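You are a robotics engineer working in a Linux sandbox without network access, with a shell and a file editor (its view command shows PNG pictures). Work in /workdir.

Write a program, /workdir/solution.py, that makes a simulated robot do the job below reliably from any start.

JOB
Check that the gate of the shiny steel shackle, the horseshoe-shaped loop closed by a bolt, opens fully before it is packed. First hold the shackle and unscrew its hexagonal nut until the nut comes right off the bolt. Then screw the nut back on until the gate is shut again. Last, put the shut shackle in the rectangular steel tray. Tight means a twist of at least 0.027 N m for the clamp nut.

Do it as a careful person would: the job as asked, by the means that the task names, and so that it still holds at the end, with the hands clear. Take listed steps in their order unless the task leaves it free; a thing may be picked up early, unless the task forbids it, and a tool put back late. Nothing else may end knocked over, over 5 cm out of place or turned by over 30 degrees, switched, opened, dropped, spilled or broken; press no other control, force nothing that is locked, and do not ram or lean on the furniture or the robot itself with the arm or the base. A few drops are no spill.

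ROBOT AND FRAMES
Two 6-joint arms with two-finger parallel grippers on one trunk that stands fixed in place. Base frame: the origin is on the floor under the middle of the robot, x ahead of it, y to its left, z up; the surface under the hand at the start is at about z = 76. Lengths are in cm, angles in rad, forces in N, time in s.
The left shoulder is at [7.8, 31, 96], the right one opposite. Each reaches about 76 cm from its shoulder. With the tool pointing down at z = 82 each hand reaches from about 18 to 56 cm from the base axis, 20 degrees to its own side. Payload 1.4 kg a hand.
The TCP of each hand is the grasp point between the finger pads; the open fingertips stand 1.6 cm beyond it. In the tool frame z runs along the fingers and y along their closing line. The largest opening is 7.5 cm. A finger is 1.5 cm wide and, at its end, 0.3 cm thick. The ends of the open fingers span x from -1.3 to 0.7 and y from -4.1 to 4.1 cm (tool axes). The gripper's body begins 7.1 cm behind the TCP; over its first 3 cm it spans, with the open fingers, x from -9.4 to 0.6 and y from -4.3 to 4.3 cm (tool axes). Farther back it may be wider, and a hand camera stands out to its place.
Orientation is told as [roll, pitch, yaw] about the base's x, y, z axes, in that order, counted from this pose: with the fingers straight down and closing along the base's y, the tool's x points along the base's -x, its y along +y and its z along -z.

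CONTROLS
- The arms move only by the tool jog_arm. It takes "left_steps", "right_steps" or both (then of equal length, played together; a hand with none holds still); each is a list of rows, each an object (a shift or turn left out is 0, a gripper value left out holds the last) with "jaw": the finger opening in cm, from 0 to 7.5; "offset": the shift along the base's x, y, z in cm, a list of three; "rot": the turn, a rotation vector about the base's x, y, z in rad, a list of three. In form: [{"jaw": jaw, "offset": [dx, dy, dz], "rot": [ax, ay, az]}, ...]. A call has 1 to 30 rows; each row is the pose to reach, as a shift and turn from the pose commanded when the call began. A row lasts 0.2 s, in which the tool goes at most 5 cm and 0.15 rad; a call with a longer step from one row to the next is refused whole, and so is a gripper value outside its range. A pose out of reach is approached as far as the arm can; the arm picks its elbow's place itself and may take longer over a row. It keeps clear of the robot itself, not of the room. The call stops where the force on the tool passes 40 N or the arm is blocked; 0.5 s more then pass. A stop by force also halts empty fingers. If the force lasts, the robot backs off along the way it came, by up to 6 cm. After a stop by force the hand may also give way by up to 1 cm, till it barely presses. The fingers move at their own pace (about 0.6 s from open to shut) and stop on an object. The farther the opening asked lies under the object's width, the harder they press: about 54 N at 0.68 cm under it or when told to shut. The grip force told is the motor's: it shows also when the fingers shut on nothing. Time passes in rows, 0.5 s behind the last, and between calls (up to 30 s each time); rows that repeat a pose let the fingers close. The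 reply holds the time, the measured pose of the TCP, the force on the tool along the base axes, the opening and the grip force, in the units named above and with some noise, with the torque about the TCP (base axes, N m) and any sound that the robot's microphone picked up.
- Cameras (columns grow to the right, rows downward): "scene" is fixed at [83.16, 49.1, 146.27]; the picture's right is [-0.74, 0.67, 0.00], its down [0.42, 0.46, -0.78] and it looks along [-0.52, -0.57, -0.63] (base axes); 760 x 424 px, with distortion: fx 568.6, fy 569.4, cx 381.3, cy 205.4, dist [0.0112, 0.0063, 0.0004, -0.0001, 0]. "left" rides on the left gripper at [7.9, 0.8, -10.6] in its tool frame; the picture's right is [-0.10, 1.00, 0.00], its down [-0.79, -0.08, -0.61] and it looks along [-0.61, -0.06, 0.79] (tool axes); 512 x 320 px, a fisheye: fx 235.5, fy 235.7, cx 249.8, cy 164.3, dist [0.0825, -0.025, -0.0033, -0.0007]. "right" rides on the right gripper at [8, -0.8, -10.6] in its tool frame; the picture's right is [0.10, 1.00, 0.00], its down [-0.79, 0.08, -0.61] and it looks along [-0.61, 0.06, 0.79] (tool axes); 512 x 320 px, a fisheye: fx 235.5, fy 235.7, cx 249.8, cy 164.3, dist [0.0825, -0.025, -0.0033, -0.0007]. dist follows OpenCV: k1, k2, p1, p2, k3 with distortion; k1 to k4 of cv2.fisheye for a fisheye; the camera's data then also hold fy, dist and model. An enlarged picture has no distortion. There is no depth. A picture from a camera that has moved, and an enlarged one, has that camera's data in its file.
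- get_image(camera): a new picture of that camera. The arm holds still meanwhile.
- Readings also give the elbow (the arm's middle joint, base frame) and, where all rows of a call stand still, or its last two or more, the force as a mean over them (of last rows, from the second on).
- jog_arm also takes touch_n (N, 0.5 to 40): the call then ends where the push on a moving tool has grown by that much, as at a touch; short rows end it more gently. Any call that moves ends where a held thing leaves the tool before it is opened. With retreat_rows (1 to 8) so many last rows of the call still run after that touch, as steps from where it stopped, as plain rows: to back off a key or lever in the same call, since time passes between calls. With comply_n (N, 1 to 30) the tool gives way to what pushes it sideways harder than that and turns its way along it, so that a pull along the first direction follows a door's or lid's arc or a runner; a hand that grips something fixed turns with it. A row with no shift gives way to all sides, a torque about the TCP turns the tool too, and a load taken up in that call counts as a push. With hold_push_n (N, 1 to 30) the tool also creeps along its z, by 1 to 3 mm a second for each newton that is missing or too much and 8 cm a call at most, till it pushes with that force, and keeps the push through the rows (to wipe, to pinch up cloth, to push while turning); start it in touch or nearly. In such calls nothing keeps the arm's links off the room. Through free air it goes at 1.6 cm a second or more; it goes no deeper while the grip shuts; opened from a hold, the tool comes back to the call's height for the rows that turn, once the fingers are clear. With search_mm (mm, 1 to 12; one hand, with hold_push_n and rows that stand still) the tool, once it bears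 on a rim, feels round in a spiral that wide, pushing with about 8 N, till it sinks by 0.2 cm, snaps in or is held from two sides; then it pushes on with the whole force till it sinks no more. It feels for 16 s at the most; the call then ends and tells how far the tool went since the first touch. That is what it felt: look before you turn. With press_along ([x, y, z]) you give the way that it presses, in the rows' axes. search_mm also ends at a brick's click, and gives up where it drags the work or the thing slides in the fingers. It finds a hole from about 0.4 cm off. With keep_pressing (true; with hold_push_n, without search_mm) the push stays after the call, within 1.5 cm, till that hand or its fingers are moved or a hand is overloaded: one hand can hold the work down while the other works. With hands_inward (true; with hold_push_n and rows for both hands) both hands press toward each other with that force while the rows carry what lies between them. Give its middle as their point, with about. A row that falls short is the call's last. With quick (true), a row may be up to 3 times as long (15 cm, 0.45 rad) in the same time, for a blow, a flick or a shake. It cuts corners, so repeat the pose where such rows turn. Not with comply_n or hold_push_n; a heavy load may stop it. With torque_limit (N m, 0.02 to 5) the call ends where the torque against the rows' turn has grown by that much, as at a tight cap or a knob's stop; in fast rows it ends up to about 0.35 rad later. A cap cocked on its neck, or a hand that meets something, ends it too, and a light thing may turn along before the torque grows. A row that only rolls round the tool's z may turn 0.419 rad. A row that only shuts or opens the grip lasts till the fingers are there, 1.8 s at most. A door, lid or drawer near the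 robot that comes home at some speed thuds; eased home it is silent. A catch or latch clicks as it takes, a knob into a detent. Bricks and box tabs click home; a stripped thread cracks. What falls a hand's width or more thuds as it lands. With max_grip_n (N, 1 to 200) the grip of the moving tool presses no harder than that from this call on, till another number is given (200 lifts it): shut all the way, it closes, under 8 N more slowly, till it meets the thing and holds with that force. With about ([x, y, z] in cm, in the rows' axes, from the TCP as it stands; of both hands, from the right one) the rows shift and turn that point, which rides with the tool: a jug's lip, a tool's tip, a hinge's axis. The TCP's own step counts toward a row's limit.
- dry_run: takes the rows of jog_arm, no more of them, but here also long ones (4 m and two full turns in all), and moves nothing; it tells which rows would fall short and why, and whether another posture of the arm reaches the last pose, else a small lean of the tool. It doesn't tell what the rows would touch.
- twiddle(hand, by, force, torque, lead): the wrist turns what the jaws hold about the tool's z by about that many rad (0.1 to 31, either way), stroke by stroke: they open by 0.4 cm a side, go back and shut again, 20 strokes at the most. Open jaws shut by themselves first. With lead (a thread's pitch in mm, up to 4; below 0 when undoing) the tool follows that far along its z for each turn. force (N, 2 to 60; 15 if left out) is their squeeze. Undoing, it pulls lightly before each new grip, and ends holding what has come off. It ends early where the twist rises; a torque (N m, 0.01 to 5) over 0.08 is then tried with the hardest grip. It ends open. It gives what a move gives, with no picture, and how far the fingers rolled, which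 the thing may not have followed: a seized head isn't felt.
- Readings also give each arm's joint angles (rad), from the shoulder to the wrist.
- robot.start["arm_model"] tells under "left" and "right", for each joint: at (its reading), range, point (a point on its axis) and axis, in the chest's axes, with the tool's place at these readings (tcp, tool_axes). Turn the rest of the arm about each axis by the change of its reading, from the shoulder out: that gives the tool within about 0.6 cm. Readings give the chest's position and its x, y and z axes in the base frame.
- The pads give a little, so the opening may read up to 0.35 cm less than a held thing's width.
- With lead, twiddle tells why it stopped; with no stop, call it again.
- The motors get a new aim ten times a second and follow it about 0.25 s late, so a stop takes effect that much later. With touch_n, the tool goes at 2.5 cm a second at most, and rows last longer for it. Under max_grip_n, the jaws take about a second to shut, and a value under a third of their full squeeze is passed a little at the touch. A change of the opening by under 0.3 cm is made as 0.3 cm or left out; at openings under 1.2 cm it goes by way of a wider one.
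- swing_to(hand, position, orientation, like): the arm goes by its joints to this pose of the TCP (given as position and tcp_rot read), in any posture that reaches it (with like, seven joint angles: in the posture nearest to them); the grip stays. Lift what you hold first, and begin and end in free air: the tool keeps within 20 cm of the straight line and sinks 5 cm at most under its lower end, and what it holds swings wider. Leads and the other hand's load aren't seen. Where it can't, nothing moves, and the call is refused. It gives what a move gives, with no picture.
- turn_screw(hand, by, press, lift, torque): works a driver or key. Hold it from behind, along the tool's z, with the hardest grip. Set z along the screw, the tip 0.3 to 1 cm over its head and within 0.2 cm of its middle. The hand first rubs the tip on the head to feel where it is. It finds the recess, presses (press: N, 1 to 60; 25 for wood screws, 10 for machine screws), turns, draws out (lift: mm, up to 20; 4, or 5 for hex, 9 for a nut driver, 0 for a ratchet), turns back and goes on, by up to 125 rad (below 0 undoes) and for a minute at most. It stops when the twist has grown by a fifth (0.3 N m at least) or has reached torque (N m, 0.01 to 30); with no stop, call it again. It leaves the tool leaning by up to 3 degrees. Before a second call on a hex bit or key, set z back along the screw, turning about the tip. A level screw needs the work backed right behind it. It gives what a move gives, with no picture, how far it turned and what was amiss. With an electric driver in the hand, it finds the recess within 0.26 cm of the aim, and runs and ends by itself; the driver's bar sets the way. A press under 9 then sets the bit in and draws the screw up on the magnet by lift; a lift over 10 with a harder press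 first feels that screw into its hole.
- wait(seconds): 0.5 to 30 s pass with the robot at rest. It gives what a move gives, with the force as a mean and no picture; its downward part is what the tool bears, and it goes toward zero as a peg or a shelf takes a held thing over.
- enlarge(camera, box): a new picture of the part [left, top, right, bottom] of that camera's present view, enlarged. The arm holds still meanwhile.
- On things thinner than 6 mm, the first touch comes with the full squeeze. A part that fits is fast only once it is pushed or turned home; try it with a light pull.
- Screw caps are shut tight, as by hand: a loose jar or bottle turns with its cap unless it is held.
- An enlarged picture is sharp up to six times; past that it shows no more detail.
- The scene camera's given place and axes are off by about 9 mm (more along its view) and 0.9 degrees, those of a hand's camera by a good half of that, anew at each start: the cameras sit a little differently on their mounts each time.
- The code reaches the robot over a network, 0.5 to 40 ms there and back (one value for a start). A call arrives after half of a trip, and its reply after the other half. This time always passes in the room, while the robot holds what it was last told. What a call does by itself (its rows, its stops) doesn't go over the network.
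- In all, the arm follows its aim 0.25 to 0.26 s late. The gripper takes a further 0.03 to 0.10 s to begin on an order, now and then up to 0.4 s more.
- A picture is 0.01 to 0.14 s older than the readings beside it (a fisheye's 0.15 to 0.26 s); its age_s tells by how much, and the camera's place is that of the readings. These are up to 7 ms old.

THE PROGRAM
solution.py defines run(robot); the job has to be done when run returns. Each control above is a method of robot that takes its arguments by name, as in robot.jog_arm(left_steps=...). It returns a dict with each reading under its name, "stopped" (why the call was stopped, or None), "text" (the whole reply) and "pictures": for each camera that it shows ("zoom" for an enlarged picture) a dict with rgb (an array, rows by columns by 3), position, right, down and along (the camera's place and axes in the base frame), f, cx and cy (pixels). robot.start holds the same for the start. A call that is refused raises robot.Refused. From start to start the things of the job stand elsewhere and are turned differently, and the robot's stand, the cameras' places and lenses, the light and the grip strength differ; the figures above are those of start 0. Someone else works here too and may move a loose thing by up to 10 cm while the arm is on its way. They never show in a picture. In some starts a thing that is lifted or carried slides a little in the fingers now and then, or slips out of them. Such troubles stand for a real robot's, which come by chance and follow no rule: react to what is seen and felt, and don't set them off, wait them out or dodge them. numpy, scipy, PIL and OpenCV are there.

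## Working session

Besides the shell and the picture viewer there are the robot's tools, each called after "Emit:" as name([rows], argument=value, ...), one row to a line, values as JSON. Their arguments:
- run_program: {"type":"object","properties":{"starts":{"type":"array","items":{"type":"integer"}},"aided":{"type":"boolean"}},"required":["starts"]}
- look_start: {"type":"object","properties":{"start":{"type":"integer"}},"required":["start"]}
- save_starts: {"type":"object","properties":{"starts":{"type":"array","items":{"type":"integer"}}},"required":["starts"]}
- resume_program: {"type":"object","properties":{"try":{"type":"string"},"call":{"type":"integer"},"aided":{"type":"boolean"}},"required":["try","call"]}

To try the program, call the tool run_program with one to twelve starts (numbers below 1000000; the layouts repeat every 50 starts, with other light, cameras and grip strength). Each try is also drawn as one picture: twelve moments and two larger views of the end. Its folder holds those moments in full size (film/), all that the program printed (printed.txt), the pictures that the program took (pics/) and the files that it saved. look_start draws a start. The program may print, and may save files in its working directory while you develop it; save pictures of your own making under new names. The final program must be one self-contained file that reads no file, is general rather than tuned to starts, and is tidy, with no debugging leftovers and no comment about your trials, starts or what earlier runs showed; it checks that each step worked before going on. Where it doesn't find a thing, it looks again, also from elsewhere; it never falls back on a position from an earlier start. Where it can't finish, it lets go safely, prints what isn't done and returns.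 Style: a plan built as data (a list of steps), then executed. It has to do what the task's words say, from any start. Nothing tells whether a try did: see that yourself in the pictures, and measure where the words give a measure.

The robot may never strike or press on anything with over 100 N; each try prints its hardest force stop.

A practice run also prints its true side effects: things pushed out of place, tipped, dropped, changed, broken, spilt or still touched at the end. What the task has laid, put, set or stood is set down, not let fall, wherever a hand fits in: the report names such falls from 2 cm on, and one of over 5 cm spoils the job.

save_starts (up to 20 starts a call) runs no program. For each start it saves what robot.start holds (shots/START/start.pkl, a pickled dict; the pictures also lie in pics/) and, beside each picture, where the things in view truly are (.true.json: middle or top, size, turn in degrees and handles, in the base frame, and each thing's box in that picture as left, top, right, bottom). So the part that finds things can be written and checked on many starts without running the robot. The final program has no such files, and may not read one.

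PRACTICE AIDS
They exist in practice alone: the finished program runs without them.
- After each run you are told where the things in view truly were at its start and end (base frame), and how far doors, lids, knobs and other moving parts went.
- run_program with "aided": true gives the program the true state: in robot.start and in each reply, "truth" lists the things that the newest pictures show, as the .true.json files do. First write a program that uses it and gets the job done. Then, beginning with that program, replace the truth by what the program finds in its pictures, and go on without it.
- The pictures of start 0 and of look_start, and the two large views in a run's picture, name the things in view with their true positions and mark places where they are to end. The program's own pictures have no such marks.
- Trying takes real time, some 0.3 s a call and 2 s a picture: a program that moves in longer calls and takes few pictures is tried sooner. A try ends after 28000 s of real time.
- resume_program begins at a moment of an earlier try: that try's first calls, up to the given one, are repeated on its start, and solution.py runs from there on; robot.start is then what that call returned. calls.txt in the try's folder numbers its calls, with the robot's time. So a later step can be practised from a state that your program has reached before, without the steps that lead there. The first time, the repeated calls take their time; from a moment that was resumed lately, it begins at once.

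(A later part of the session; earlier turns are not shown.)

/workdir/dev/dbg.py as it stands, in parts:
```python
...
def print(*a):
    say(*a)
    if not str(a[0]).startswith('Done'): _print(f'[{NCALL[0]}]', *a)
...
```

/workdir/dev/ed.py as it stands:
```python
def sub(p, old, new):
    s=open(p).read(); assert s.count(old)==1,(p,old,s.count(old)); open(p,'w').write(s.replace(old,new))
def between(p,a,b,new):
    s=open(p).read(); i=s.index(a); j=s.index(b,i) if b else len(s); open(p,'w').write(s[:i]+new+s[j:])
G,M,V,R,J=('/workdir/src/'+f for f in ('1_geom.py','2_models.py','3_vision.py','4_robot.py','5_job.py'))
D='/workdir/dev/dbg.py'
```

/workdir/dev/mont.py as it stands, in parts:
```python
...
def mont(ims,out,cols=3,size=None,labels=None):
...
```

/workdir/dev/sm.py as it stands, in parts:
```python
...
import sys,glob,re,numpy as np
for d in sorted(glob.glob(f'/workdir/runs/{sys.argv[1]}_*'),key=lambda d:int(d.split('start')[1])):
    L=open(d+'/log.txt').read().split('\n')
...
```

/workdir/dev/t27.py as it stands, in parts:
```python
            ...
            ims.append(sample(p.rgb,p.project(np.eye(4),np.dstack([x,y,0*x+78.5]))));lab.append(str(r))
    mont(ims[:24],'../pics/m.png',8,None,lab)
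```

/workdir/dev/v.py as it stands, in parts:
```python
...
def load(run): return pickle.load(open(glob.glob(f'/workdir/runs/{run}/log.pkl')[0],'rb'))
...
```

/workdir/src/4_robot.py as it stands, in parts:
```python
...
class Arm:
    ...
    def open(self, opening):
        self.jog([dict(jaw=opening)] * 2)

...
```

Emit:
run_program(starts=[20,21,22,23,24,25,26,27,28,29,30,31])

```text
start 20: the program ran to its end; ended at 573 s after 354 calls; force stops 0; side effects: none; picture: runs/047_start20/film.png
truly, at the start (base frame, cm): gate clamp middle [57.1, 9.6, 77.4], turned 0.0 degrees; steel tray middle [37.7, -6.6, 78.0], turned 32.0 degrees; rusty plate middle [46.9, -37.3, 76.1], turned -135.0 degrees; scrap plate middle [53.3, -30.9, 76.1], turned -135.0 degrees; clamp nut middle [53.8, 7.5, 77.6], turned 0.0 degrees; angle iron middle [59.4, -25.3, 77.7], turned 126.0 degrees; stone chip middle [63.0, -23.3, 76.8], turned -104.0 degrees; stone chip middle [64.6, -19.9, 76.7], turned -78.0 degrees; stone chip middle [65.5, -26.3, 76.5], turned -125.0 degrees; stone chip middle [67.2, -20.2, 76.4], turned -62.0 degrees; stone chip middle [67.4, -23.7, 76.3], turned -29.0 degrees
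truly, at the end (base frame, cm): gate clamp middle [36.8, -7.8, 77.8], turned -48.0 degrees; steel tray middle [37.7, -6.6, 78.0], turned 32.0 degrees; rusty plate middle [46.9, -37.3, 76.1], turned -135.0 degrees; cement flake middle [50.6, -47.6, 76.2], turned -16.0 degrees; scrap plate middle [53.3, -30.9, 76.1], turned -135.0 degrees; polish tin middle [21.9, -62.9, 77.4], turned -135.0 degrees; cement flake middle [56.2, -49.6, 76.2], turned 3.0 degrees; angle iron middle [59.4, -25.3, 77.7], turned 126.0 degrees; gear wheel middle [48.9, -65.9, 80.0], turned -135.0 degrees; clamp nut middle [32.9, -6.8, 78.0], turned -48.0 degrees; cement flake middle [63.1, -34.9, 76.2], turned -46.0 degrees; stone chip middle [64.1, -39.6, 76.4], turned -112.0 degrees; wax tin middle [28.7, -71.1, 77.7], turned -135.0 degrees; stone chip middle [63.0, -23.3, 76.8], turned -104.0 degrees; stone chip middle [65.5, -26.3, 76.5], turned -125.0 degrees; stone chip middle [67.8, -40.1, 76.4], turned -36.0 degrees
Done: find the tray.
Done: find the shackle.
Done: find how the hand cameras sit.
Done: take hold of the shackle.
Done: bring the free hand to the nut.
Done: unscrew the nut.
Done: take the nut right off the bolt.
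Done: start the nut on the thread again.
Done: screw the nut down.
Done: tighten the nut.
Done: take the free hand away.
Done: lay the shackle in the tray.
Done: see that it lies in the tray.

start 21: the program ran to its end; ended at 588 s after 366 calls; force stops 0; side effects: none; picture: runs/047_start21/film.png
truly, at the start (base frame, cm): gate clamp middle [60.6, 13.2, 77.4], turned 0.0 degrees; steel tray middle [38.4, -9.5, 78.0], turned -45.0 degrees; clamp nut middle [57.3, 11.0, 77.6], turned 0.0 degrees; rusty plate middle [50.4, -33.8, 76.1], turned -135.0 degrees; scrap plate middle [56.9, -27.4, 76.1], turned -135.0 degrees; angle iron middle [62.9, -21.8, 77.7], turned 126.0 degrees; stone chip middle [66.5, -19.8, 76.8], turned -104.0 degrees; stone chip middle [68.1, -16.4, 76.7], turned -78.0 degrees
truly, at the end (base frame, cm): gate clamp middle [38.4, -10.0, 77.8], turned -53.0 degrees; steel tray middle [38.4, -9.5, 78.0], turned -45.0 degrees; rusty plate middle [50.4, -33.8, 76.1], turned -135.0 degrees; polish tin middle [25.5, -59.4, 77.4], turned -135.0 degrees; cement flake middle [54.1, -44.1, 76.2], turned -16.0 degrees; scrap plate middle [56.9, -27.4, 76.1], turned -135.0 degrees; cement flake middle [57.8, -49.3, 76.1], turned 26.0 degrees; cement flake middle [59.7, -46.1, 76.2], turned 3.0 degrees; wax tin middle [32.2, -67.5, 77.7], turned -135.0 degrees; clamp nut middle [34.7, -8.6, 78.0], turned -53.0 degrees; gear wheel middle [52.4, -62.4, 80.0], turned -135.0 degrees; cement flake middle [61.9, -40.7, 76.2], turned -32.0 degrees; cement flake middle [60.5, -50.1, 76.2], turned -102.0 degrees; cement flake middle [63.3, -38.6, 76.1], turned -5.0 degrees; wire end middle [63.4, -44.2, 76.1], turned -92.0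 degrees; cement flake middle [65.0, -40.6, 76.2], turned -115.0 degrees
Done: find the tray.
Done: find the shackle.
Done: find how the hand cameras sit.
Done: take hold of the shackle.
Done: bring the free hand to the nut.
Done: unscrew the nut.
Done: take the nut right off the bolt.
Done: start the nut on the thread again.
Done: screw the nut down.
Done: tighten the nut.
Done: take the free hand away.
Done: lay the shackle in the tray.
Done: see that it lies in the tray.

start 22: the program ran to its end; ended at 577 s after 372 calls; force stops 0; side effects: none; picture: runs/047_start22/film.png
truly, at the start (base frame, cm): gate clamp middle [60.6, 13.2, 77.4], turned 0.0 degrees; steel tray middle [45.7, -0.5, 78.0], turned -63.0 degrees; clamp nut middle [57.3, 11.0, 77.6], turned 0.0 degrees; rusty plate middle [50.4, -33.8, 76.1], turned -135.0 degrees; scrap plate middle [56.9, -27.4, 76.1], turned -135.0 degrees; angle iron middle [62.9, -21.8, 77.7], turned 126.0 degrees; stone chip middle [66.5, -19.8, 76.8], turned -104.0 degrees; stone chip middle [68.1, -16.4, 76.7], turned -78.0 degrees; stone chip middle [69.0, -22.8, 76.5], turned -125.0 degrees
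truly, at the end (base frame, cm): gate clamp middle [46.9, -0.6, 77.8], turned -36.0 degrees; steel tray middle [45.8, -0.5, 78.0], turned -63.0 degrees; rusty plate middle [50.4, -33.8, 76.1], turned -135.0 degrees; polish tin middle [25.5, -59.4, 77.4], turned -135.0 degrees; cement flake middle [54.1, -44.1, 76.2], turned -16.0 degrees; scrap plate middle [56.9, -27.4, 76.1], turned -135.0 degrees; cement flake middle [57.8, -49.3, 76.1], turned 26.0 degrees; cement flake middle [59.7, -46.1, 76.2], turned 3.0 degrees; wax tin middle [32.2, -67.5, 77.7], turned -135.0 degrees; gear wheel middle [52.4, -62.4, 80.0], turned -135.0 degrees; cement flake middle [61.9, -40.7, 76.2], turned -32.0 degrees; cement flake middle [60.5, -50.1, 76.2], turned -102.0 degrees; angle iron middle [62.9, -21.8, 77.7], turned 126.0 degrees; stone chip middle [67.6, -36.1, 76.4], turned -112.0 degrees; wire offcut middle [65.2, -57.6, 77.6], turned -137.0 degrees; square bar middle [67.2, -53.9, 76.7], turned -135.0 degrees
Done: find the tray.
Done: find the shackle.
Done: find how the hand cameras sit.
Done: take hold of the shackle.
Done: bring the free hand to the nut.
Done: unscrew the nut.
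Done: take the nut right off the bolt.
Done: start the nut on the thread again.
Done: screw the nut down.
Done: tighten the nut.
Done: take the free hand away.
Done: lay the shackle in the tray.
Done: see that it lies in the tray.

start 23: the program ran to its end; ended at 623 s after 412 calls; force stops 0; side effects: none; picture: runs/047_start23/film.png
truly, at the start (base frame, cm): gate clamp middle [57.1, 2.6, 77.4], turned 0.0 degrees; steel tray middle [43.4, -13.9, 78.0], turned 156.0 degrees; clamp nut middle [53.8, 0.4, 77.6], turned 0.0 degrees; rusty plate middle [46.9, -44.4, 76.1], turned -135.0 degrees; scrap plate middle [53.3, -38.0, 76.1], turned -135.0 degrees; angle iron middle [59.4, -32.4, 77.7], turned 126.0 degrees; stone chip middle [63.0, -30.4, 76.8], turned -104.0 degrees; stone chip middle [64.6, -27.0, 76.7], turned -78.0 degrees
truly, at the end (base frame, cm): gate clamp middle [40.6, -12.8, 77.8], turned -46.0 degrees; steel tray middle [43.4, -13.9, 78.0], turned 156.0 degrees; rusty plate middle [46.9, -44.4, 76.1], turned -135.0 degrees; scrap plate middle [53.3, -38.0, 76.1], turned -135.0 degrees; clamp nut middle [36.8, -12.0, 78.0], turned 134.0 degrees; angle iron middle [59.4, -32.4, 77.7], turned 126.0 degrees; cement flake middle [58.4, -51.3, 76.2], turned -32.0 degrees; cement flake middle [56.2, -56.7, 76.2], turned 3.0 degrees; stone chip middle [63.0, -30.4, 76.8], turned -104.0 degrees; stone chip middle [64.1, -46.7, 76.4], turned -112.0 degrees; polish tin middle [21.9, -70.0, 77.4], turned -135.0 degrees; stone chip middle [65.5, -33.4, 76.5], turned -125.0 degrees; stone chip middle [64.6, -27.0, 76.7], turned -78.0 degrees; stone chip middle [68.4, -41.3, 76.4], turned -121.0 degrees; stone chip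 middle [67.8, -47.2, 76.4], turned -36.0 degrees; gear wheel middle [48.9, -73.0, 80.0], turned -135.0 degrees
Done: find the tray.
Done: find the shackle.
Done: find how the hand cameras sit.
Done: take hold of the shackle.
Done: bring the free hand to the nut.
Done: unscrew the nut.
Done: take the nut right off the bolt.
Done: start the nut on the thread again.
Done: screw the nut down.
Done: tighten the nut.
Done: take the free hand away.
Done: lay the shackle in the tray.
Done: see that it lies in the tray.

start 24: the program ran to its end; ended at 635 s after 385 calls; force stops 0; side effects: none; picture: runs/047_start24/film.png
truly, at the start (base frame, cm): gate clamp middle [57.1, 9.6, 77.4], turned 0.0 degrees; steel tray middle [38.8, -11.2, 78.0], turned 82.0 degrees; rusty plate middle [46.9, -37.3, 76.1], turned -135.0 degrees; scrap plate middle [53.3, -30.9, 76.1], turned -135.0 degrees; angle iron middle [59.4, -25.3, 77.7], turned 126.0 degrees; stone chip middle [63.0, -23.3, 76.8], turned -104.0 degrees; stone chip middle [64.6, -19.9, 76.7], turned -78.0 degrees; stone chip middle [65.5, -26.3, 76.5], turned -125.0 degrees; stone chip middle [67.2, -20.2, 76.4], turned -62.0 degrees
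truly, at the end (base frame, cm): gate clamp middle [38.8, -11.3, 77.8], turned -53.0 degrees; steel tray middle [38.8, -11.2, 78.0], turned 82.0 degrees; rusty plate middle [46.9, -37.3, 76.1], turned -135.0 degrees; scrap plate middle [53.3, -30.9, 76.1], turned -135.0 degrees; polish tin middle [21.9, -62.9, 77.4], turned -135.0 degrees; cement flake middle [58.4, -44.2, 76.2], turned -32.0 degrees; clamp nut middle [35.1, -10.0, 78.0], turned 127.0 degrees; angle iron middle [59.4, -25.3, 77.7], turned 126.0 degrees; gear wheel middle [48.9, -65.9, 80.0], turned -135.0 degrees; stone chip middle [64.1, -39.6, 76.4], turned -112.0 degrees; wax tin middle [28.7, -71.1, 77.7], turned -135.0 degrees; stone chip middle [63.0, -23.3, 76.8], turned -104.0 degrees; stone chip middle [65.5, -26.3, 76.5], turned -125.0 degrees; stone chip middle [67.8, -40.1, 76.4], turned -36.0 degrees; stone chip middle [68.4, -34.3, 76.4], turned -121.0 degrees; square bar middle [63.7, -57.4, 76.7], turned -135.0 degrees
Done: find the tray.
Done: find the shackle.
Done: find how the hand cameras sit.
Done: take hold of the shackle.
Done: bring the free hand to the nut.
Done: unscrew the nut.
Done: take the nut right off the bolt.
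Done: start the nut on the thread again.
Done: screw the nut down.
Done: tighten the nut.
Done: take the free hand away.
Done: lay the shackle in the tray.
Done: see that it lies in the tray.

start 25: the program ran to its end; ended at 587 s after 360 calls; force stops 0; side effects: none; picture: runs/047_start25/film.png
truly, at the start (base frame, cm): gate clamp middle [60.6, 13.2, 77.4], turned 0.0 degrees; steel tray middle [42.6, -5.1, 78.0], turned -74.0 degrees; clamp nut middle [57.3, 11.0, 77.6], turned 0.0 degrees; rusty plate middle [50.4, -33.8, 76.1], turned -135.0 degrees; scrap plate middle [56.9, -27.4, 76.1], turned -135.0 degrees
truly, at the end (base frame, cm): gate clamp middle [43.6, -5.4, 77.8], turned -45.0 degrees; steel tray middle [42.6, -5.1, 78.0], turned -74.0 degrees; rusty plate middle [50.4, -33.8, 76.1], turned -135.0 degrees; polish tin middle [25.5, -59.4, 77.4], turned -135.0 degrees; cement flake middle [54.1, -44.1, 76.2], turned -16.0 degrees; scrap plate middle [56.9, -27.4, 76.1], turned -135.0 degrees; cement flake middle [57.8, -49.3, 76.1], turned 26.0 degrees; cement flake middle [59.7, -46.1, 76.2], turned 3.0 degrees; wax tin middle [32.2, -67.5, 77.7], turned -135.0 degrees; gear wheel middle [52.4, -62.4, 80.0], turned -135.0 degrees; cement flake middle [61.9, -40.7, 76.2], turned -32.0 degrees; cement flake middle [63.3, -38.6, 76.1], turned -5.0 degrees; wire end middle [63.4, -44.2, 76.1], turned -92.0 degrees; cement flake middle [64.9, -40.6, 76.2], turned -115.0 degrees; cement flake middle [63.8, -47.5, 76.2], turned -10.0 degrees; angle iron middle [62.9, -21.8, 77.7], turned 126.0 degrees
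Done: find the tray.
Done: find the shackle.
Done: find how the hand cameras sit.
Done: take hold of the shackle.
Done: bring the free hand to the nut.
Done: unscrew the nut.
Done: take the nut right off the bolt.
Done: start the nut on the thread again.
Done: screw the nut down.
Done: tighten the nut.
Done: take the free hand away.
Done: lay the shackle in the tray.
Done: see that it lies in the tray.

start 26: the program ran to its end; ended at 597 s after 383 calls; force stops 0; side effects: none; picture: runs/047_start26/film.png
truly, at the start (base frame, cm): gate clamp middle [60.6, 6.1, 77.4], turned 0.0 degrees; steel tray middle [51.6, -14.0, 78.0], turned 47.0 degrees; rusty plate middle [50.4, -40.9, 76.1], turned -135.0 degrees; clamp nut middle [57.3, 3.9, 77.6], turned 0.0 degrees; scrap plate middle [56.9, -34.5, 76.1], turned -135.0 degrees; angle iron middle [62.9, -28.9, 77.7], turned 126.0 degrees; stone chip middle [66.5, -26.9, 76.8], turned -104.0 degrees; stone chip middle [68.1, -23.5, 76.7], turned -78.0 degrees; cement flake middle [54.1, -51.2, 76.2], turned -16.0 degrees; stone chip middle [69.0, -29.9, 76.5], turned -125.0 degrees; cement flake middle [66.6, -38.4, 76.2], turned -46.0 degrees; cement flake middle [63.3, -45.7, 76.1], turned -5.0 degrees
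truly, at the end (base frame, cm): gate clamp middle [52.8, -14.6, 77.8], turned -41.0 degrees; steel tray middle [51.6, -14.0, 78.0], turned 47.0 degrees; rusty plate middle [50.4, -40.9, 76.1], turned -135.0 degrees; cement flake middle [54.1, -51.2, 76.2], turned -16.0 degrees; scrap plate middle [56.9, -34.5, 76.1], turned -135.0 degrees; clamp nut middle [48.9, -14.1, 78.0], turned -41.0 degrees; polish tin middle [25.5, -66.5, 77.4], turned -135.0 degrees; angle iron middle [62.9, -28.9, 77.7], turned 126.0 degrees; cement flake middle [61.9, -47.8, 76.2], turned -32.0 degrees; cement flake middle [59.7, -53.2, 76.2], turned 3.0 degrees; cement flake middle [57.8, -56.4, 76.1], turned 26.0 degrees; cement flake middle [63.3, -45.7, 76.1], turned -5.0 degrees; wire end middle [63.4, -51.3, 76.1], turned -92.0 degrees; cement flake middle [64.9, -47.7, 76.2], turned -115.0 degrees; cement flake middle [60.5, -57.2, 76.2], turned -102.0 degrees; cement flake middle [66.6, -38.4, 76.2], turned -46.0 degrees
Done: find the tray.
Done: find the shackle.
Done: find how the hand cameras sit.
Done: take hold of the shackle.
Done: bring the free hand to the nut.
Done: unscrew the nut.
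Done: take the nut right off the bolt.
Done: start the nut on the thread again.
Done: screw the nut down.
Done: tighten the nut.
Done: take the free hand away.
Done: lay the shackle in the tray.
Done: see that it lies in the tray.

start 27: the program ran to its end; ended at 667 s after 454 calls; force stops 0; side effects: none; picture: runs/047_start27/film.png
truly, at the start (base frame, cm): gate clamp middle [57.1, 9.6, 77.4], turned 0.0 degrees; steel tray middle [39.7, -11.5, 78.0], turned 6.0 degrees; rusty plate middle [46.9, -37.3, 76.1], turned -135.0 degrees; scrap plate middle [53.3, -30.9, 76.1], turned -135.0 degrees; angle iron middle [59.4, -25.3, 77.7], turned 126.0 degrees; stone chip middle [63.0, -23.3, 76.8], turned -104.0 degrees; stone chip middle [64.6, -20.0, 76.7], turned -78.0 degrees; stone chip middle [67.2, -20.2, 76.4], turned -62.0 degrees; stone chip middle [65.5, -26.3, 76.5], turned -125.0 degrees
truly, at the end (base frame, cm): gate clamp middle [39.8, -11.5, 77.8], turned -51.0 degrees; steel tray middle [39.7, -11.5, 78.0], turned 6.0 degrees; rusty plate middle [46.9, -37.3, 76.1], turned -135.0 degrees; scrap plate middle [53.3, -30.9, 76.1], turned -135.0 degrees; cement flake middle [56.1, -49.7, 76.2], turned 3.0 degrees; cement flake middle [58.4, -44.2, 76.2], turned -32.0 degrees; polish tin middle [21.9, -62.9, 77.4], turned -135.0 degrees; clamp nut middle [36.0, -10.3, 78.0], turned 129.0 degrees; cement flake middle [59.8, -42.1, 76.1], turned -5.0 degrees; angle iron middle [59.4, -25.3, 77.7], turned 126.0 degrees; gear wheel middle [48.9, -65.9, 80.0], turned -135.0 degrees; cement flake middle [60.2, -51.0, 76.2], turned -10.0 degrees; stone chip middle [64.1, -39.6, 76.4], turned -112.0 degrees; cement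 flake middle [62.8, -49.2, 76.2], turned -24.0 degrees; wax tin middle [28.6, -71.1, 77.7], turned -135.0 degrees; stone chip middle [63.0, -23.3, 76.8], turned -104.0 degrees
Done: find the tray.
Done: find the shackle.
Done: find how the hand cameras sit.
Done: take hold of the shackle.
Done: bring the free hand to the nut.
Done: unscrew the nut.
Done: take the nut right off the bolt.
Done: start the nut on the thread again.
Done: screw the nut down.
Done: tighten the nut.
Done: take the free hand away.
Done: lay the shackle in the tray.
Done: see that it lies in the tray.

start 28: the program ran to its end; ended at 710 s after 489 calls; force stops 0; side effects: none; picture: runs/047_start28/film.png
truly, at the start (base frame, cm): gate clamp middle [64.1, 9.7, 77.4], turned 0.0 degrees; steel tray middle [45.0, -11.3, 78.0], turned 14.0 degrees; clamp nut middle [60.8, 7.5, 77.6], turned 0.0 degrees; rusty plate middle [54.0, -37.3, 76.1], turned -135.0 degrees; scrap plate middle [60.4, -30.9, 76.1], turned -135.0 degrees; angle iron middle [66.5, -25.3, 77.7], turned 126.0 degrees
truly, at the end (base frame, cm): gate clamp middle [46.1, -11.8, 77.8], turned -46.0 degrees; steel tray middle [45.0, -11.3, 78.0], turned 14.0 degrees; rusty plate middle [54.0, -37.3, 76.1], turned -135.0 degrees; polish tin middle [29.0, -62.9, 77.4], turned -135.0 degrees; clamp nut middle [42.3, -10.9, 78.0], turned 134.0 degrees; scrap plate middle [60.4, -30.9, 76.1], turned -135.0 degrees; wax tin middle [35.7, -71.1, 77.7], turned -135.0 degrees; cement flake middle [61.4, -52.8, 76.1], turned 26.0 degrees; cement flake middle [63.2, -49.6, 76.2], turned 3.0 degrees; cement flake middle [65.5, -44.2, 76.2], turned -32.0 degrees; gear wheel middle [56.0, -65.9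, 80.0], turned -135.0 degrees; cement flake middle [66.8, -42.1, 76.1], turned -5.0 degrees; angle iron middle [66.5, -25.3, 77.7], turned 126.0 degrees
Done: find the tray.
Done: find the shackle.
Done: find how the hand cameras sit.
Done: take hold of the shackle.
Done: bring the free hand to the nut.
Done: unscrew the nut.
Done: take the nut right off the bolt.
Done: start the nut on the thread again.
Could not screw the nut down: the right arm was stopped in row 6 (right hand): the arm was blocked; the commanded pose is now the measured one.
Done: bring the free hand to the nut.
Done: screw the nut down.
Done: tighten the nut.
Done: take the free hand away.
Done: lay the shackle in the tray.
Done: see that it lies in the tray.

start 29: the program ran to its end; ended at 618 s after 398 calls; force stops 0; side effects: none; picture: runs/047_start29/film.png
truly, at the start (base frame, cm): gate clamp middle [53.5, 17.2, 77.4], turned 45.0 degrees; steel tray middle [53.3, -14.9, 78.0], turned 147.0 degrees; clamp nut middle [52.8, 13.3, 77.6], turned 45.0 degrees
truly, at the end (base frame, cm): gate clamp middle [49.3, -13.0, 77.8], turned -37.0 degrees; steel tray middle [53.3, -14.9, 78.0], turned 147.0 degrees; clamp nut middle [45.4, -12.7, 78.0], turned 143.0 degrees
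Done: find the tray.
Done: find the shackle.
Done: find how the hand cameras sit.
Done: take hold of the shackle.
Done: bring the free hand to the nut.
Done: unscrew the nut.
Done: take the nut right off the bolt.
Done: start the nut on the thread again.
Done: screw the nut down.
Done: tighten the nut.
Done: take the free hand away.
Done: lay the shackle in the tray.
Done: see that it lies in the tray.

start 30: the program ran to its end; ended at 597 s after 379 calls; force stops 0; side effects: none; picture: runs/047_start30/film.png
truly, at the start (base frame, cm): gate clamp middle [57.1, 9.6, 77.4], turned 0.0 degrees; steel tray middle [37.8, -17.2, 78.0], turned 36.0 degrees; rusty plate middle [46.9, -37.3, 76.1], turned -135.0 degrees; scrap plate middle [53.3, -30.9, 76.1], turned -135.0 degrees; angle iron middle [59.4, -25.3, 77.7], turned 126.0 degrees; clamp nut middle [53.8, 7.5, 77.6], turned 0.0 degrees; stone chip middle [63.0, -23.3, 76.8], turned -104.0 degrees; stone chip middle [64.6, -19.9, 76.7], turned -78.0 degrees; stone chip middle [65.5, -26.3, 76.5], turned -125.0 degrees; stone chip middle [67.2, -20.2, 76.4], turned -62.0 degrees; cement flake middle [50.6, -47.6, 76.2], turned -16.0 degrees
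truly, at the end (base frame, cm): gate clamp middle [38.7, -17.4, 77.8], turned -52.0 degrees; steel tray middle [37.8, -17.2, 78.0], turned 36.0 degrees; rusty plate middle [46.9, -37.3, 76.1], turned -135.0 degrees; clamp nut middle [34.9, -16.1, 78.0], turned -52.0 degrees; cement flake middle [50.6, -47.6, 76.2], turned -16.0 degrees; scrap plate middle [53.3, -30.9, 76.1], turned -135.0 degrees; cement flake middle [56.2, -49.6, 76.2], turned 3.0 degrees; polish tin middle [21.9, -62.9, 77.4], turned -135.0 degrees; cement flake middle [54.3, -52.8, 76.1], turned 26.0 degrees; cement flake middle [58.4, -44.2, 76.2], turned -32.0 degrees; cement flake middle [59.8, -42.1, 76.1], turned -5.0 degrees; angle iron middle [59.4, -25.3, 77.7], turned 126.0 degrees; cement flake middle [57.0, -53.6, 76.2], turned -102.0 degrees; wire end middle [59.9, -47.8, 76.1], turned -92.0 degrees; gear wheel middle [48.9, -65.9, 80.0], turned -135.0 degrees; cement flake middle [60.2, -51.0, 76.2], turned -10.0 degrees
Done: find the tray.
Done: find the shackle.
Done: find how the hand cameras sit.
Done: take hold of the shackle.
Done: bring the free hand to the nut.
Done: unscrew the nut.
Done: take the nut right off the bolt.
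Done: start the nut on the thread again.
Done: screw the nut down.
Done: tighten the nut.
Done: take the free hand away.
Done: lay the shackle in the tray.
Done: see that it lies in the tray.

start 31: the program ran to its end; ended at 619 s after 400 calls; force stops 0; side effects: none; picture: runs/047_start31/film.png
truly, at the start (base frame, cm): gate clamp middle [53.5, 17.2, 77.4], turned 45.0 degrees; steel tray middle [54.9, -13.1, 78.0], turned 47.0 degrees; clamp nut middle [52.8, 13.3, 77.6], turned 45.0 degrees
truly, at the end (base frame, cm): gate clamp middle [55.8, -14.0, 77.8], turned -41.0 degrees; steel tray middle [54.9, -13.1, 78.0], turned 47.0 degrees; clamp nut middle [51.9, -13.5, 78.0], turned -41.0 degrees
truly, parts that move: pliers handle turns from 0 (shut) to 32 (open) degrees: 0 at the start, 0 to 0 on the way, 0 at the end
Done: find the tray.
Done: find the shackle.
Done: find how the hand cameras sit.
Done: take hold of the shackle.
Done: bring the free hand to the nut.
Done: unscrew the nut.
Done: take the nut right off the bolt.
Done: start the nut on the thread again.
Done: screw the nut down.
Done: tighten the nut.
Done: take the free hand away.
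Done: lay the shackle in the tray.
Done: see that it lies in the tray.
```

```bash
cd /workdir; ls runs/047_start28 runs/047_start28/film; ls runs/047_start28/pics | sed -n '1,12p'; ls runs/047_start28/pics | wc -l; f=$(ls runs/047_start28/pics/*.json | sed -n 60p); echo $f; cat $f | head -c 700; echo; cat dev/mont.py; awk '{printf "%s%s ", substr($4,1,1), ($1%10==0?"("$1")":"")}' runs/047_start28/calls.txt | tr -d ' '
```

```text
runs/047_start28:
calls.txt
film
film.png
pics
printed.txt
solution.py

runs/047_start28/film:
00_0s.png
01_28s.png
02_52s.png
03_91s.png
04_123s.png
05_177s.png
06_228s.png
07_324s.png
08_412s.png
09_592s.png
10_682s.png
11_710s.png
000_left.json
000_left.png
000_right.json
000_right.png
000_scene.json
000_scene.png
001_scene.json
001_scene.png
002_scene.json
002_scene.png
003_zoom.json
003_zoom.png
354
runs/047_start28/pics/171_zoom.json
{"position": [38.89, 0.11, 97.6], "right": [0.6272, -0.0327, 0.7782], "down": [-0.033, -0.9994, -0.0154], "along": [0.7782, -0.0159, -0.6279], "f": 902.0, "cx": 182.1, "cy": 288.5, "age_s": 0.213}
import sys,pickle,numpy as np,cv2
def mont(ims,out,cols=3,size=None,labels=None):
    if size: ims=[cv2.resize(i,(size,int(size*i.shape[0]/i.shape[1])),interpolation=cv2.INTER_AREA) for i in ims]
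    H=max(i.shape[0] for i in ims);W=max(i.shape[1] for i in ims)
    M=np.zeros((H*-(-len(ims)//cols),W*min(cols,len(ims)),3),np.uint8)
    for k,i in enumerate(ims):
        i=np.ascontiguousarray(i)
        if labels: i=i.copy();cv2.putText(i,str(labels[k]),(4,16),0,.5,(255,255,0),1)
        M[H*(k//cols):H*(k//cols)+i.shape[0],W*(k%cols):W*(k%cols)+i.shape[1]]=i
    cv2.imwrite(out,M[...,::-1])
if __name__=='__main__':
    import glob
    L=pickle.load(open(glob.glob(f'/workdir/runs/{sys.argv[1]}*/log.pkl')[0],'rb'))
    sel=sys.argv[2]
    idx=[i for i,l in enumerate(L) if sel in l['tag']] if not sel[0].isdigit() else list(map(int,sel.split(',')))
    mont([L[i]['pic']['rgb'] for i in idx],'/workdir/pics/m.png',int(sys.argv[3]) if len(sys.argv)>3 else 3,int(sys.argv[4]) if len(sys.argv)>4 else 512,[f"{i} {L[i]['tag']}" for i in idx])
ggeejjejej(10)jjejejgeej(20)jegeejjejj(30)ejjejejjee(40)jjjejjjeje(50)jjjejjjejj(60)ejjeeejjjj(70)jejeeejjjj(80)jeeejjjjje(90)jjeeejjjjj(100)jejeeejjjj(110)jjeeejjjjj(120)jjejjeeejj(130)jjjjeeejjj(140)jjjejjeeej(150)jjjjjeeejj(160)jjjjeeejje(170)jejejjjjej(180)jjeeejjeje(190)jejjjejjje(200)eejjejejje(210)eeeejeeeej(220)jejjjejejj(230)jjejejjjee(240)eejjejejjj(250)jejejejejj(260)jjjjjejjjj(270)ejjejejjjj(280)ejjjjejjje(290)jjjjejjjje(300)jjjeeejjjj(310)jjeeejjjjj(320)jeeejjjjjj(330)jejjjeeejj(340)jjjjeeejjj(350)jjejjejjee(360)ejjjjjjejj(370)jeeejjjjje(380)jjjeeejjjj(390)jjjeeejjjj(400)jeeejjjjjj(410)eeejjjjjjj(420)ejjjjejjjj(430)ejjjjejjjj(440)ejjjjejjje(450)eejjejeeje(460)ejjjegjegj(470)jjjjjjjjjj(480)jjjjjggee
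```

```bash
cd /workdir/dev; cat > ver.py <<'E'
# ver.py RUN from to: nut off / nut seated / in tray, from a clean run's own pictures
import sys,glob,json,re,cv2,numpy as np
from mont import mont
ims=[];lab=[]
for d in sorted(glob.glob(f'/workdir/runs/{sys.argv[1]}_*'))[int(sys.argv[2]):int(sys.argv[3])]:
    s=d.split('start')[1]; C=''.join(l.split()[3][0] for l in open(d+'/calls.txt') if l[0].isdigit())
    Z={int(f.split('/')[-1][:3]):json.load(open(f)) for f in glob.glob(d+'/pics/*_zoom.json')}
    hand=[k for k in sorted(Z) if Z[k]['position'][2]<112]
    nut=[k for k in hand if Z[k]['f']>1400]
    off=[k for k in nut if k+1 in nut and np.linalg.norm(np.subtract(Z[k]['position'],Z[k+1]['position']))>3][0]
    seat=[k for k in nut if C[k-3:k]=='jee'][-1]
    for k,t in((off,'off'),(seat,'seated'),(max(Z),'end')):
        ims.append(cv2.imread(f'{d}/pics/{k:03d}_zoom.png')[...,::-1]);lab.append(f'{s} {t} #{k}')
mont(ims,'../pics/m.png',6,256,lab)
E
python3 ver.py 047 0 12
```

```text
Traceback (most recent call last):
  File "/workdir/dev/ver.py", line 10, in <module>
    off=[k for k in nut if k+1 in nut and np.linalg.norm(np.subtract(Z[k]['position'],Z[k+1]['position']))>3][0]
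        ~~~~~~~~~~~~~~~~~~~~~~~~~~~~~~~~~~~~~~~~~~~~~~~~~~~~~~~~~~~~~~~~~~~~~~~~~~~~~~~~~~~~~~~~~~~~~~~~~~~~~^^^
IndexError: list index out of range
```

View /workdir/pics/m.png

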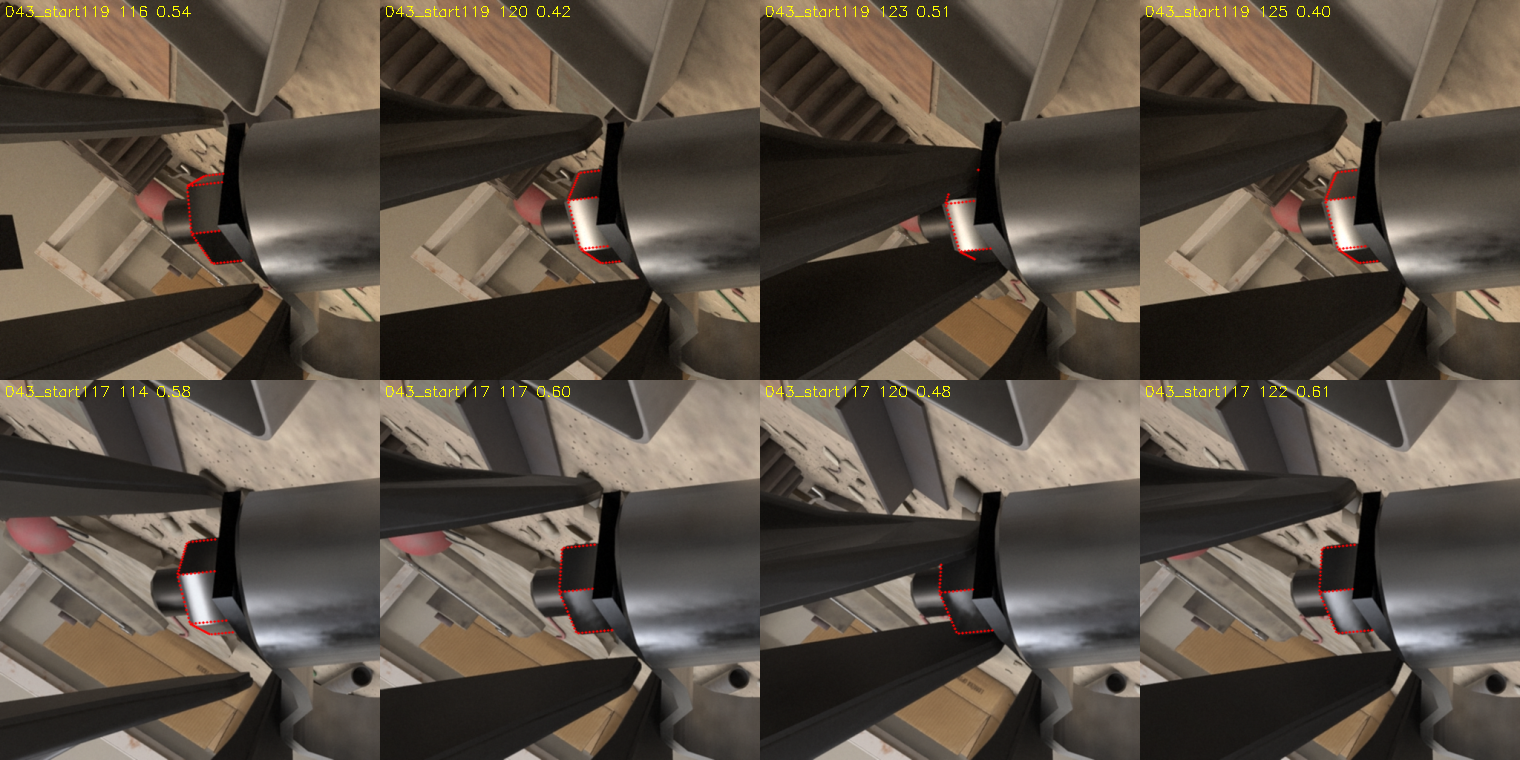

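```bash
cd /workdir/dev; python3 - <<'E'
from ed import *
between('ver.py',"    hand=[","    for k,t in","""    off=C.index('jeeeej',60)+4
    seat=[m.end() for m in re.finditer('ejeejee',C)][-1]
""")
E
python3 ver.py 047 0 12 && echo ok
```

```text
[ WARN:0@0.009] global loadsave.cpp:275 findDecoder imread_('/workdir/runs/047_start20/pics/177_zoom.png'): can't open/read file: check file path/integrity
Traceback (most recent call last):
  File "/workdir/dev/ver.py", line 11, in <module>
    ims.append(cv2.imread(f'{d}/pics/{k:03d}_zoom.png')[...,::-1]);lab.append(f'{s} {t} #{k}')
               ~~~~~~~~~~~~~~~~~~~~~~~~~~~~~~~~~~~~~~~~^^^^^^^^^^
TypeError: 'NoneType' object is not subscriptable
```

```bash
cd /workdir/dev; sed -n '165,182p' ../runs/047_start20/calls.txt | tr '\n' ';'; echo; ls ../runs/047_start20/pics | grep png | sed -n '58,80p' | tr '\n' ' '; ls ../runs/047_start20/pics | grep png | tail -12 | tr '\n' ' '; awk '{printf "%s", substr($4,1,1)}' ../runs/047_start20/calls.txt | tail -c 60
```

```text
165 259.4 s enlarge;166 261.4 s jog_arm;167 262.8 s jog_arm;168 262.8 s enlarge;169 262.9 s enlarge;170 263.0 s enlarge;171 263.1 s enlarge;172 263.7 s enlarge;173 264.9 s jog_arm;174 265.6 s jog_arm;175 265.6 s enlarge;176 265.7 s enlarge;177 265.8 s enlarge;178 265.9 s enlarge;179 267.7 s jog_arm;180 268.4 s jog_arm;181 268.4 s enlarge;182 269.3 s jog_arm;
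171_zoom.png 172_zoom.png 175_zoom.png 178_zoom.png 180_zoom.png 184_zoom.png 186_zoom.png 187_zoom.png 188_zoom.png 192_zoom.png 194_zoom.png 197_zoom.png 198_zoom.png 199_zoom.png 200_zoom.png 201_zoom.png 205_zoom.png 206_zoom.png 207_zoom.png 208_zoom.png 211_zoom.png 213_zoom.png 218_zoom.png 362_zoom.png 365_zoom.png 366_zoom.png 368_zoom.png 369_zoom.png 372_zoom.png 373_right.png 375_zoom.png 376_scene.png 394_scene.png 395_scene.png 396_zoom.png jejeeejjjjjeeejjjjjejeeejjejeejeejjegjegjjjjjjjjjjjjjjjjjgge
```

```bash
cd /workdir/dev; python3 - <<'E'
from ed import *
between('ver.py',"    off=","    for k,t in","""    assert C.count('e')==len(Z),(C.count('e'),len(Z))
    pic=lambda call:sorted(Z)[C[:call].count('e')-1]
    off=pic([m.end() for m in re.finditer('jeeee+',C) if m.start()>100][0]-1)
    seat=pic([m.end() for m in re.finditer('ejee+jee+',C)][-1])
""")
E
python3 ver.py 047 0 12 && echo ok
```

```text
ok
```

View /workdir/pics/m.png

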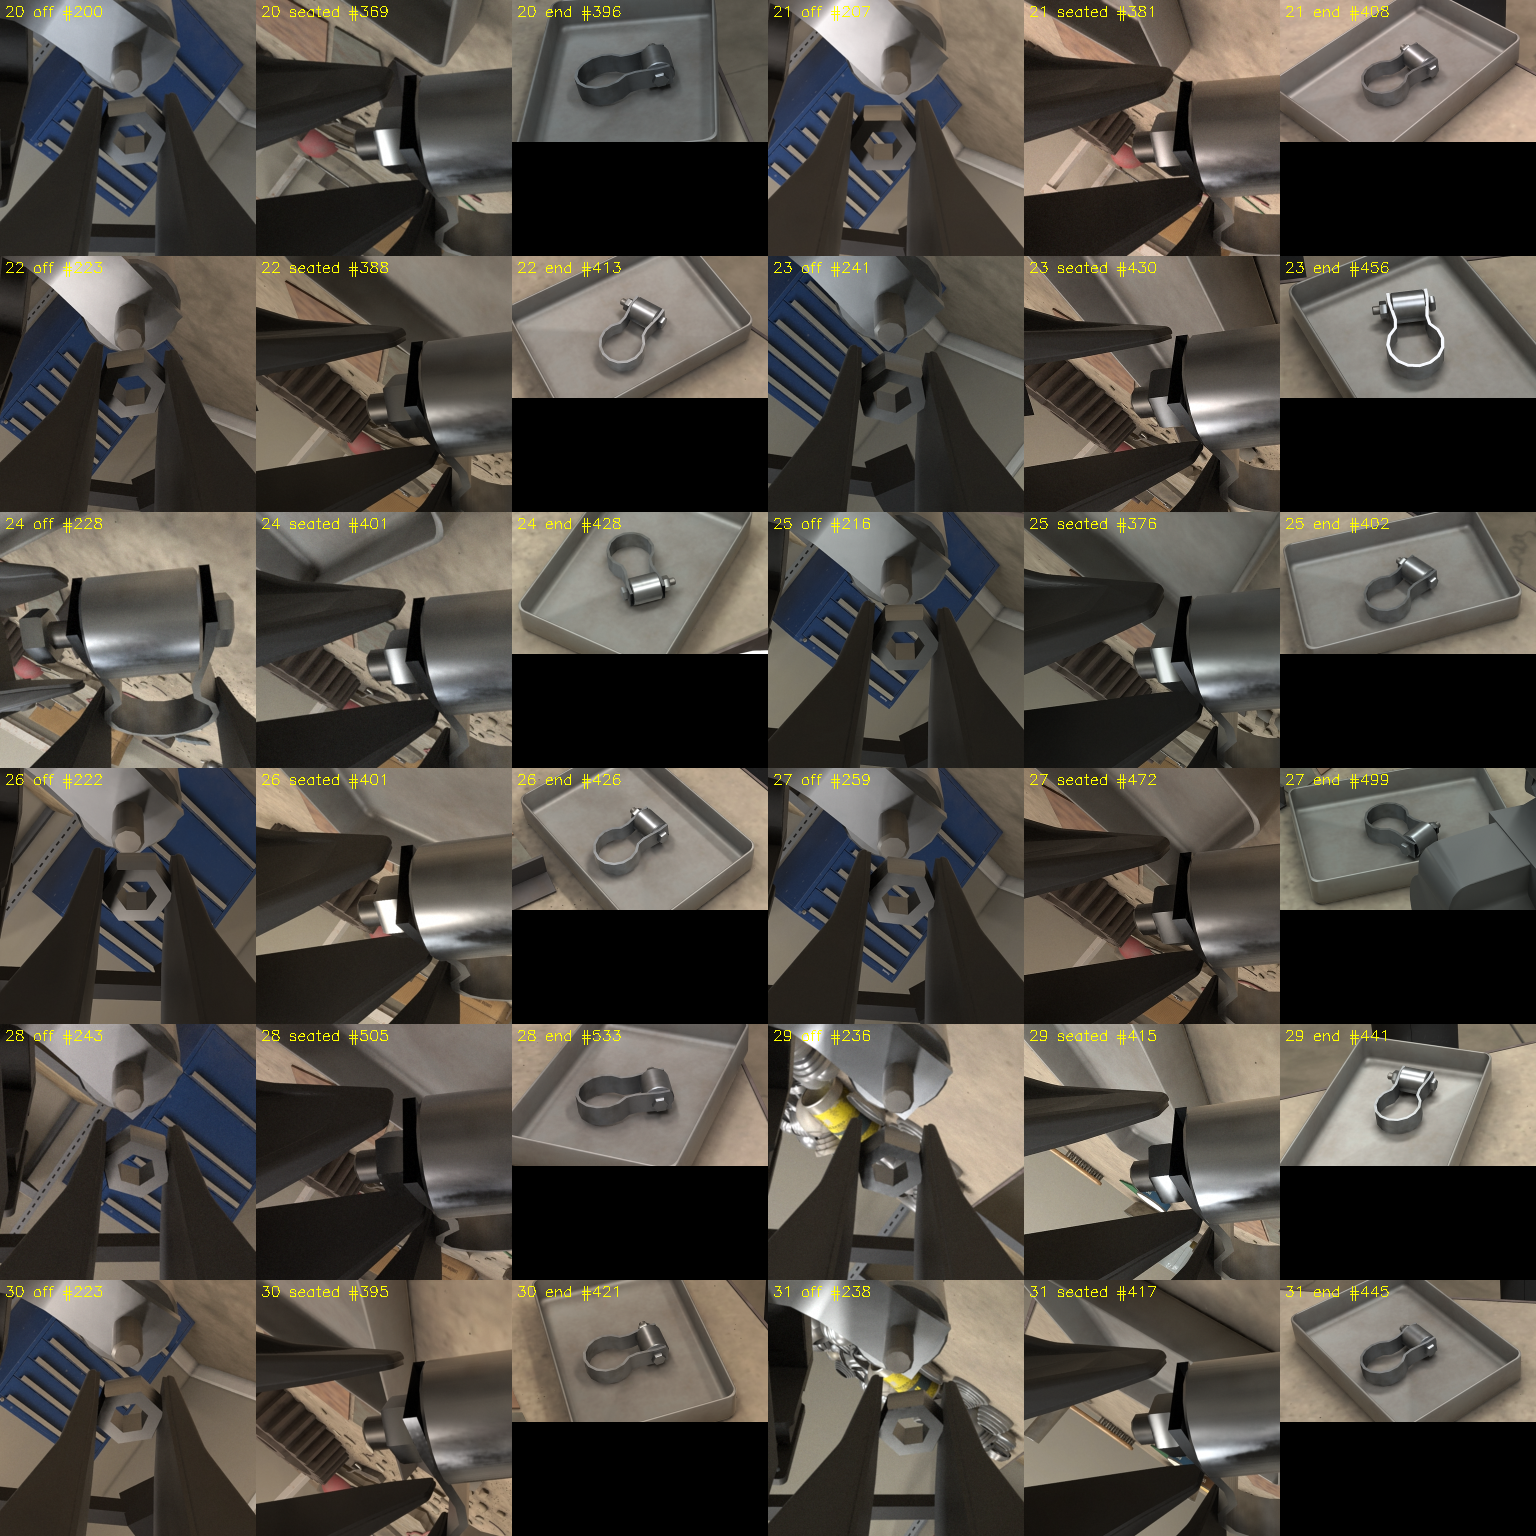

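```bash
cd /workdir/dev; cat > pc.py <<'E'
# pc.py cols size run:call,call : zoom pictures by call number
import sys,glob,cv2
from mont import mont
ims=[];lab=[]
for a in sys.argv[3:]:
    r,cs=a.split(':'); d='/workdir/runs/'+r
    C=''.join(l.split()[3][0] for l in open(d+'/calls.txt') if l[0].isdigit()); Z=sorted(glob.glob(d+'/pics/*_zoom.png'))
    for c in cs.split(','):
        lo,hi=map(int,(c+'-'+c).split('-')[:2])
        for k in range(lo,hi+1):
            if C[k-1]=='e': ims.append(cv2.imread(Z[C[:k].count('e')-1])[...,::-1]); lab.append(f'{r[9:]} call {k}')
mont(ims,'../pics/m.png',int(sys.argv[1]),int(sys.argv[2]),lab)
E
python3 - <<'E'
import re
for s in (24,27,28):
    C=''.join(l.split()[3][0] for l in open(f'/workdir/runs/047_start{s}/calls.txt') if l[0].isdigit())
    print(s,[(m.start()+2,m.end()) for m in re.finditer('jeeee+',C)])
E
sed -n '250,305p' ../runs/047_start28/calls.txt | awk '{printf "%s:%s%s ",$1,$2,substr($4,1,1)}'; echo;  sed -n '405,460p' ../runs/047_start28/calls.txt | awk '{printf "%s:%s%s ",$1,$2,substr($4,1,1)}'
```

```text
24 [(195, 198), (206, 210), (212, 215)]
27 [(224, 228), (231, 234), (252, 255)]
28 [(210, 214), (216, 219), (239, 242)]
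250:339.7j 251:340.8j 252:340.9e 253:346.7j 254:346.8e 255:348.6j 256:348.6e 257:350.2j 258:350.2e 259:351.4j 260:357.4j 261:358.1j 262:359.9j 263:362.1j 264:363.0j 265:366.0j 266:366.0e 267:366.8j 268:367.5j 269:368.3j 270:369.0j 271:369.0e 272:370.0j 273:373.4j 274:373.4e 275:375.4j 276:375.5e 277:377.7j 278:379.0j 279:380.3j 280:381.7j 281:381.7e 282:382.9j 283:384.1j 284:385.2j 285:385.9j 286:386.0e 287:386.8j 288:387.5j 289:388.2j 290:388.3e 291:391.7j 292:392.4j 293:393.2j 294:394.3j 295:394.3e 296:395.7j 297:396.9j 298:398.0j 299:399.1j 300:399.1e 301:400.0j 302:400.7j 303:401.4j 304:401.4e 305:401.5e 
405:593.6j 406:603.2j 407:604.3j 408:610.6j 409:611.3j 410:612.0j 411:612.1e 412:612.2e 413:612.4e 414:614.1j 415:622.1j 416:623.2j 417:627.4j 418:628.5j 419:629.6j 420:630.8j 421:630.8e 422:632.2j 423:633.7j 424:635.5j 425:637.2j 426:637.2e 427:638.9j 428:640.4j 429:641.9j 430:643.5j 431:643.5e 432:645.1j 433:646.5j 434:647.8j 435:649.2j 436:649.2e 437:650.7j 438:652.0j 439:653.3j 440:654.7j 441:654.7e 442:655.9j 443:657.5j 444:658.8j 445:660.1j 446:660.1e 447:661.9j 448:662.7j 449:663.4j 450:663.4e 451:663.5e 452:663.6e 453:665.2j 454:667.9j 455:667.9e 456:669.3j 457:669.3e 458:669.4e 459:670.6j 460:670.6e 
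```

```bash
cd /workdir/dev; python3 pc.py 6 256 047_start24:208-210 047_start28:252-306 && echo ok
```

```text
ok
```

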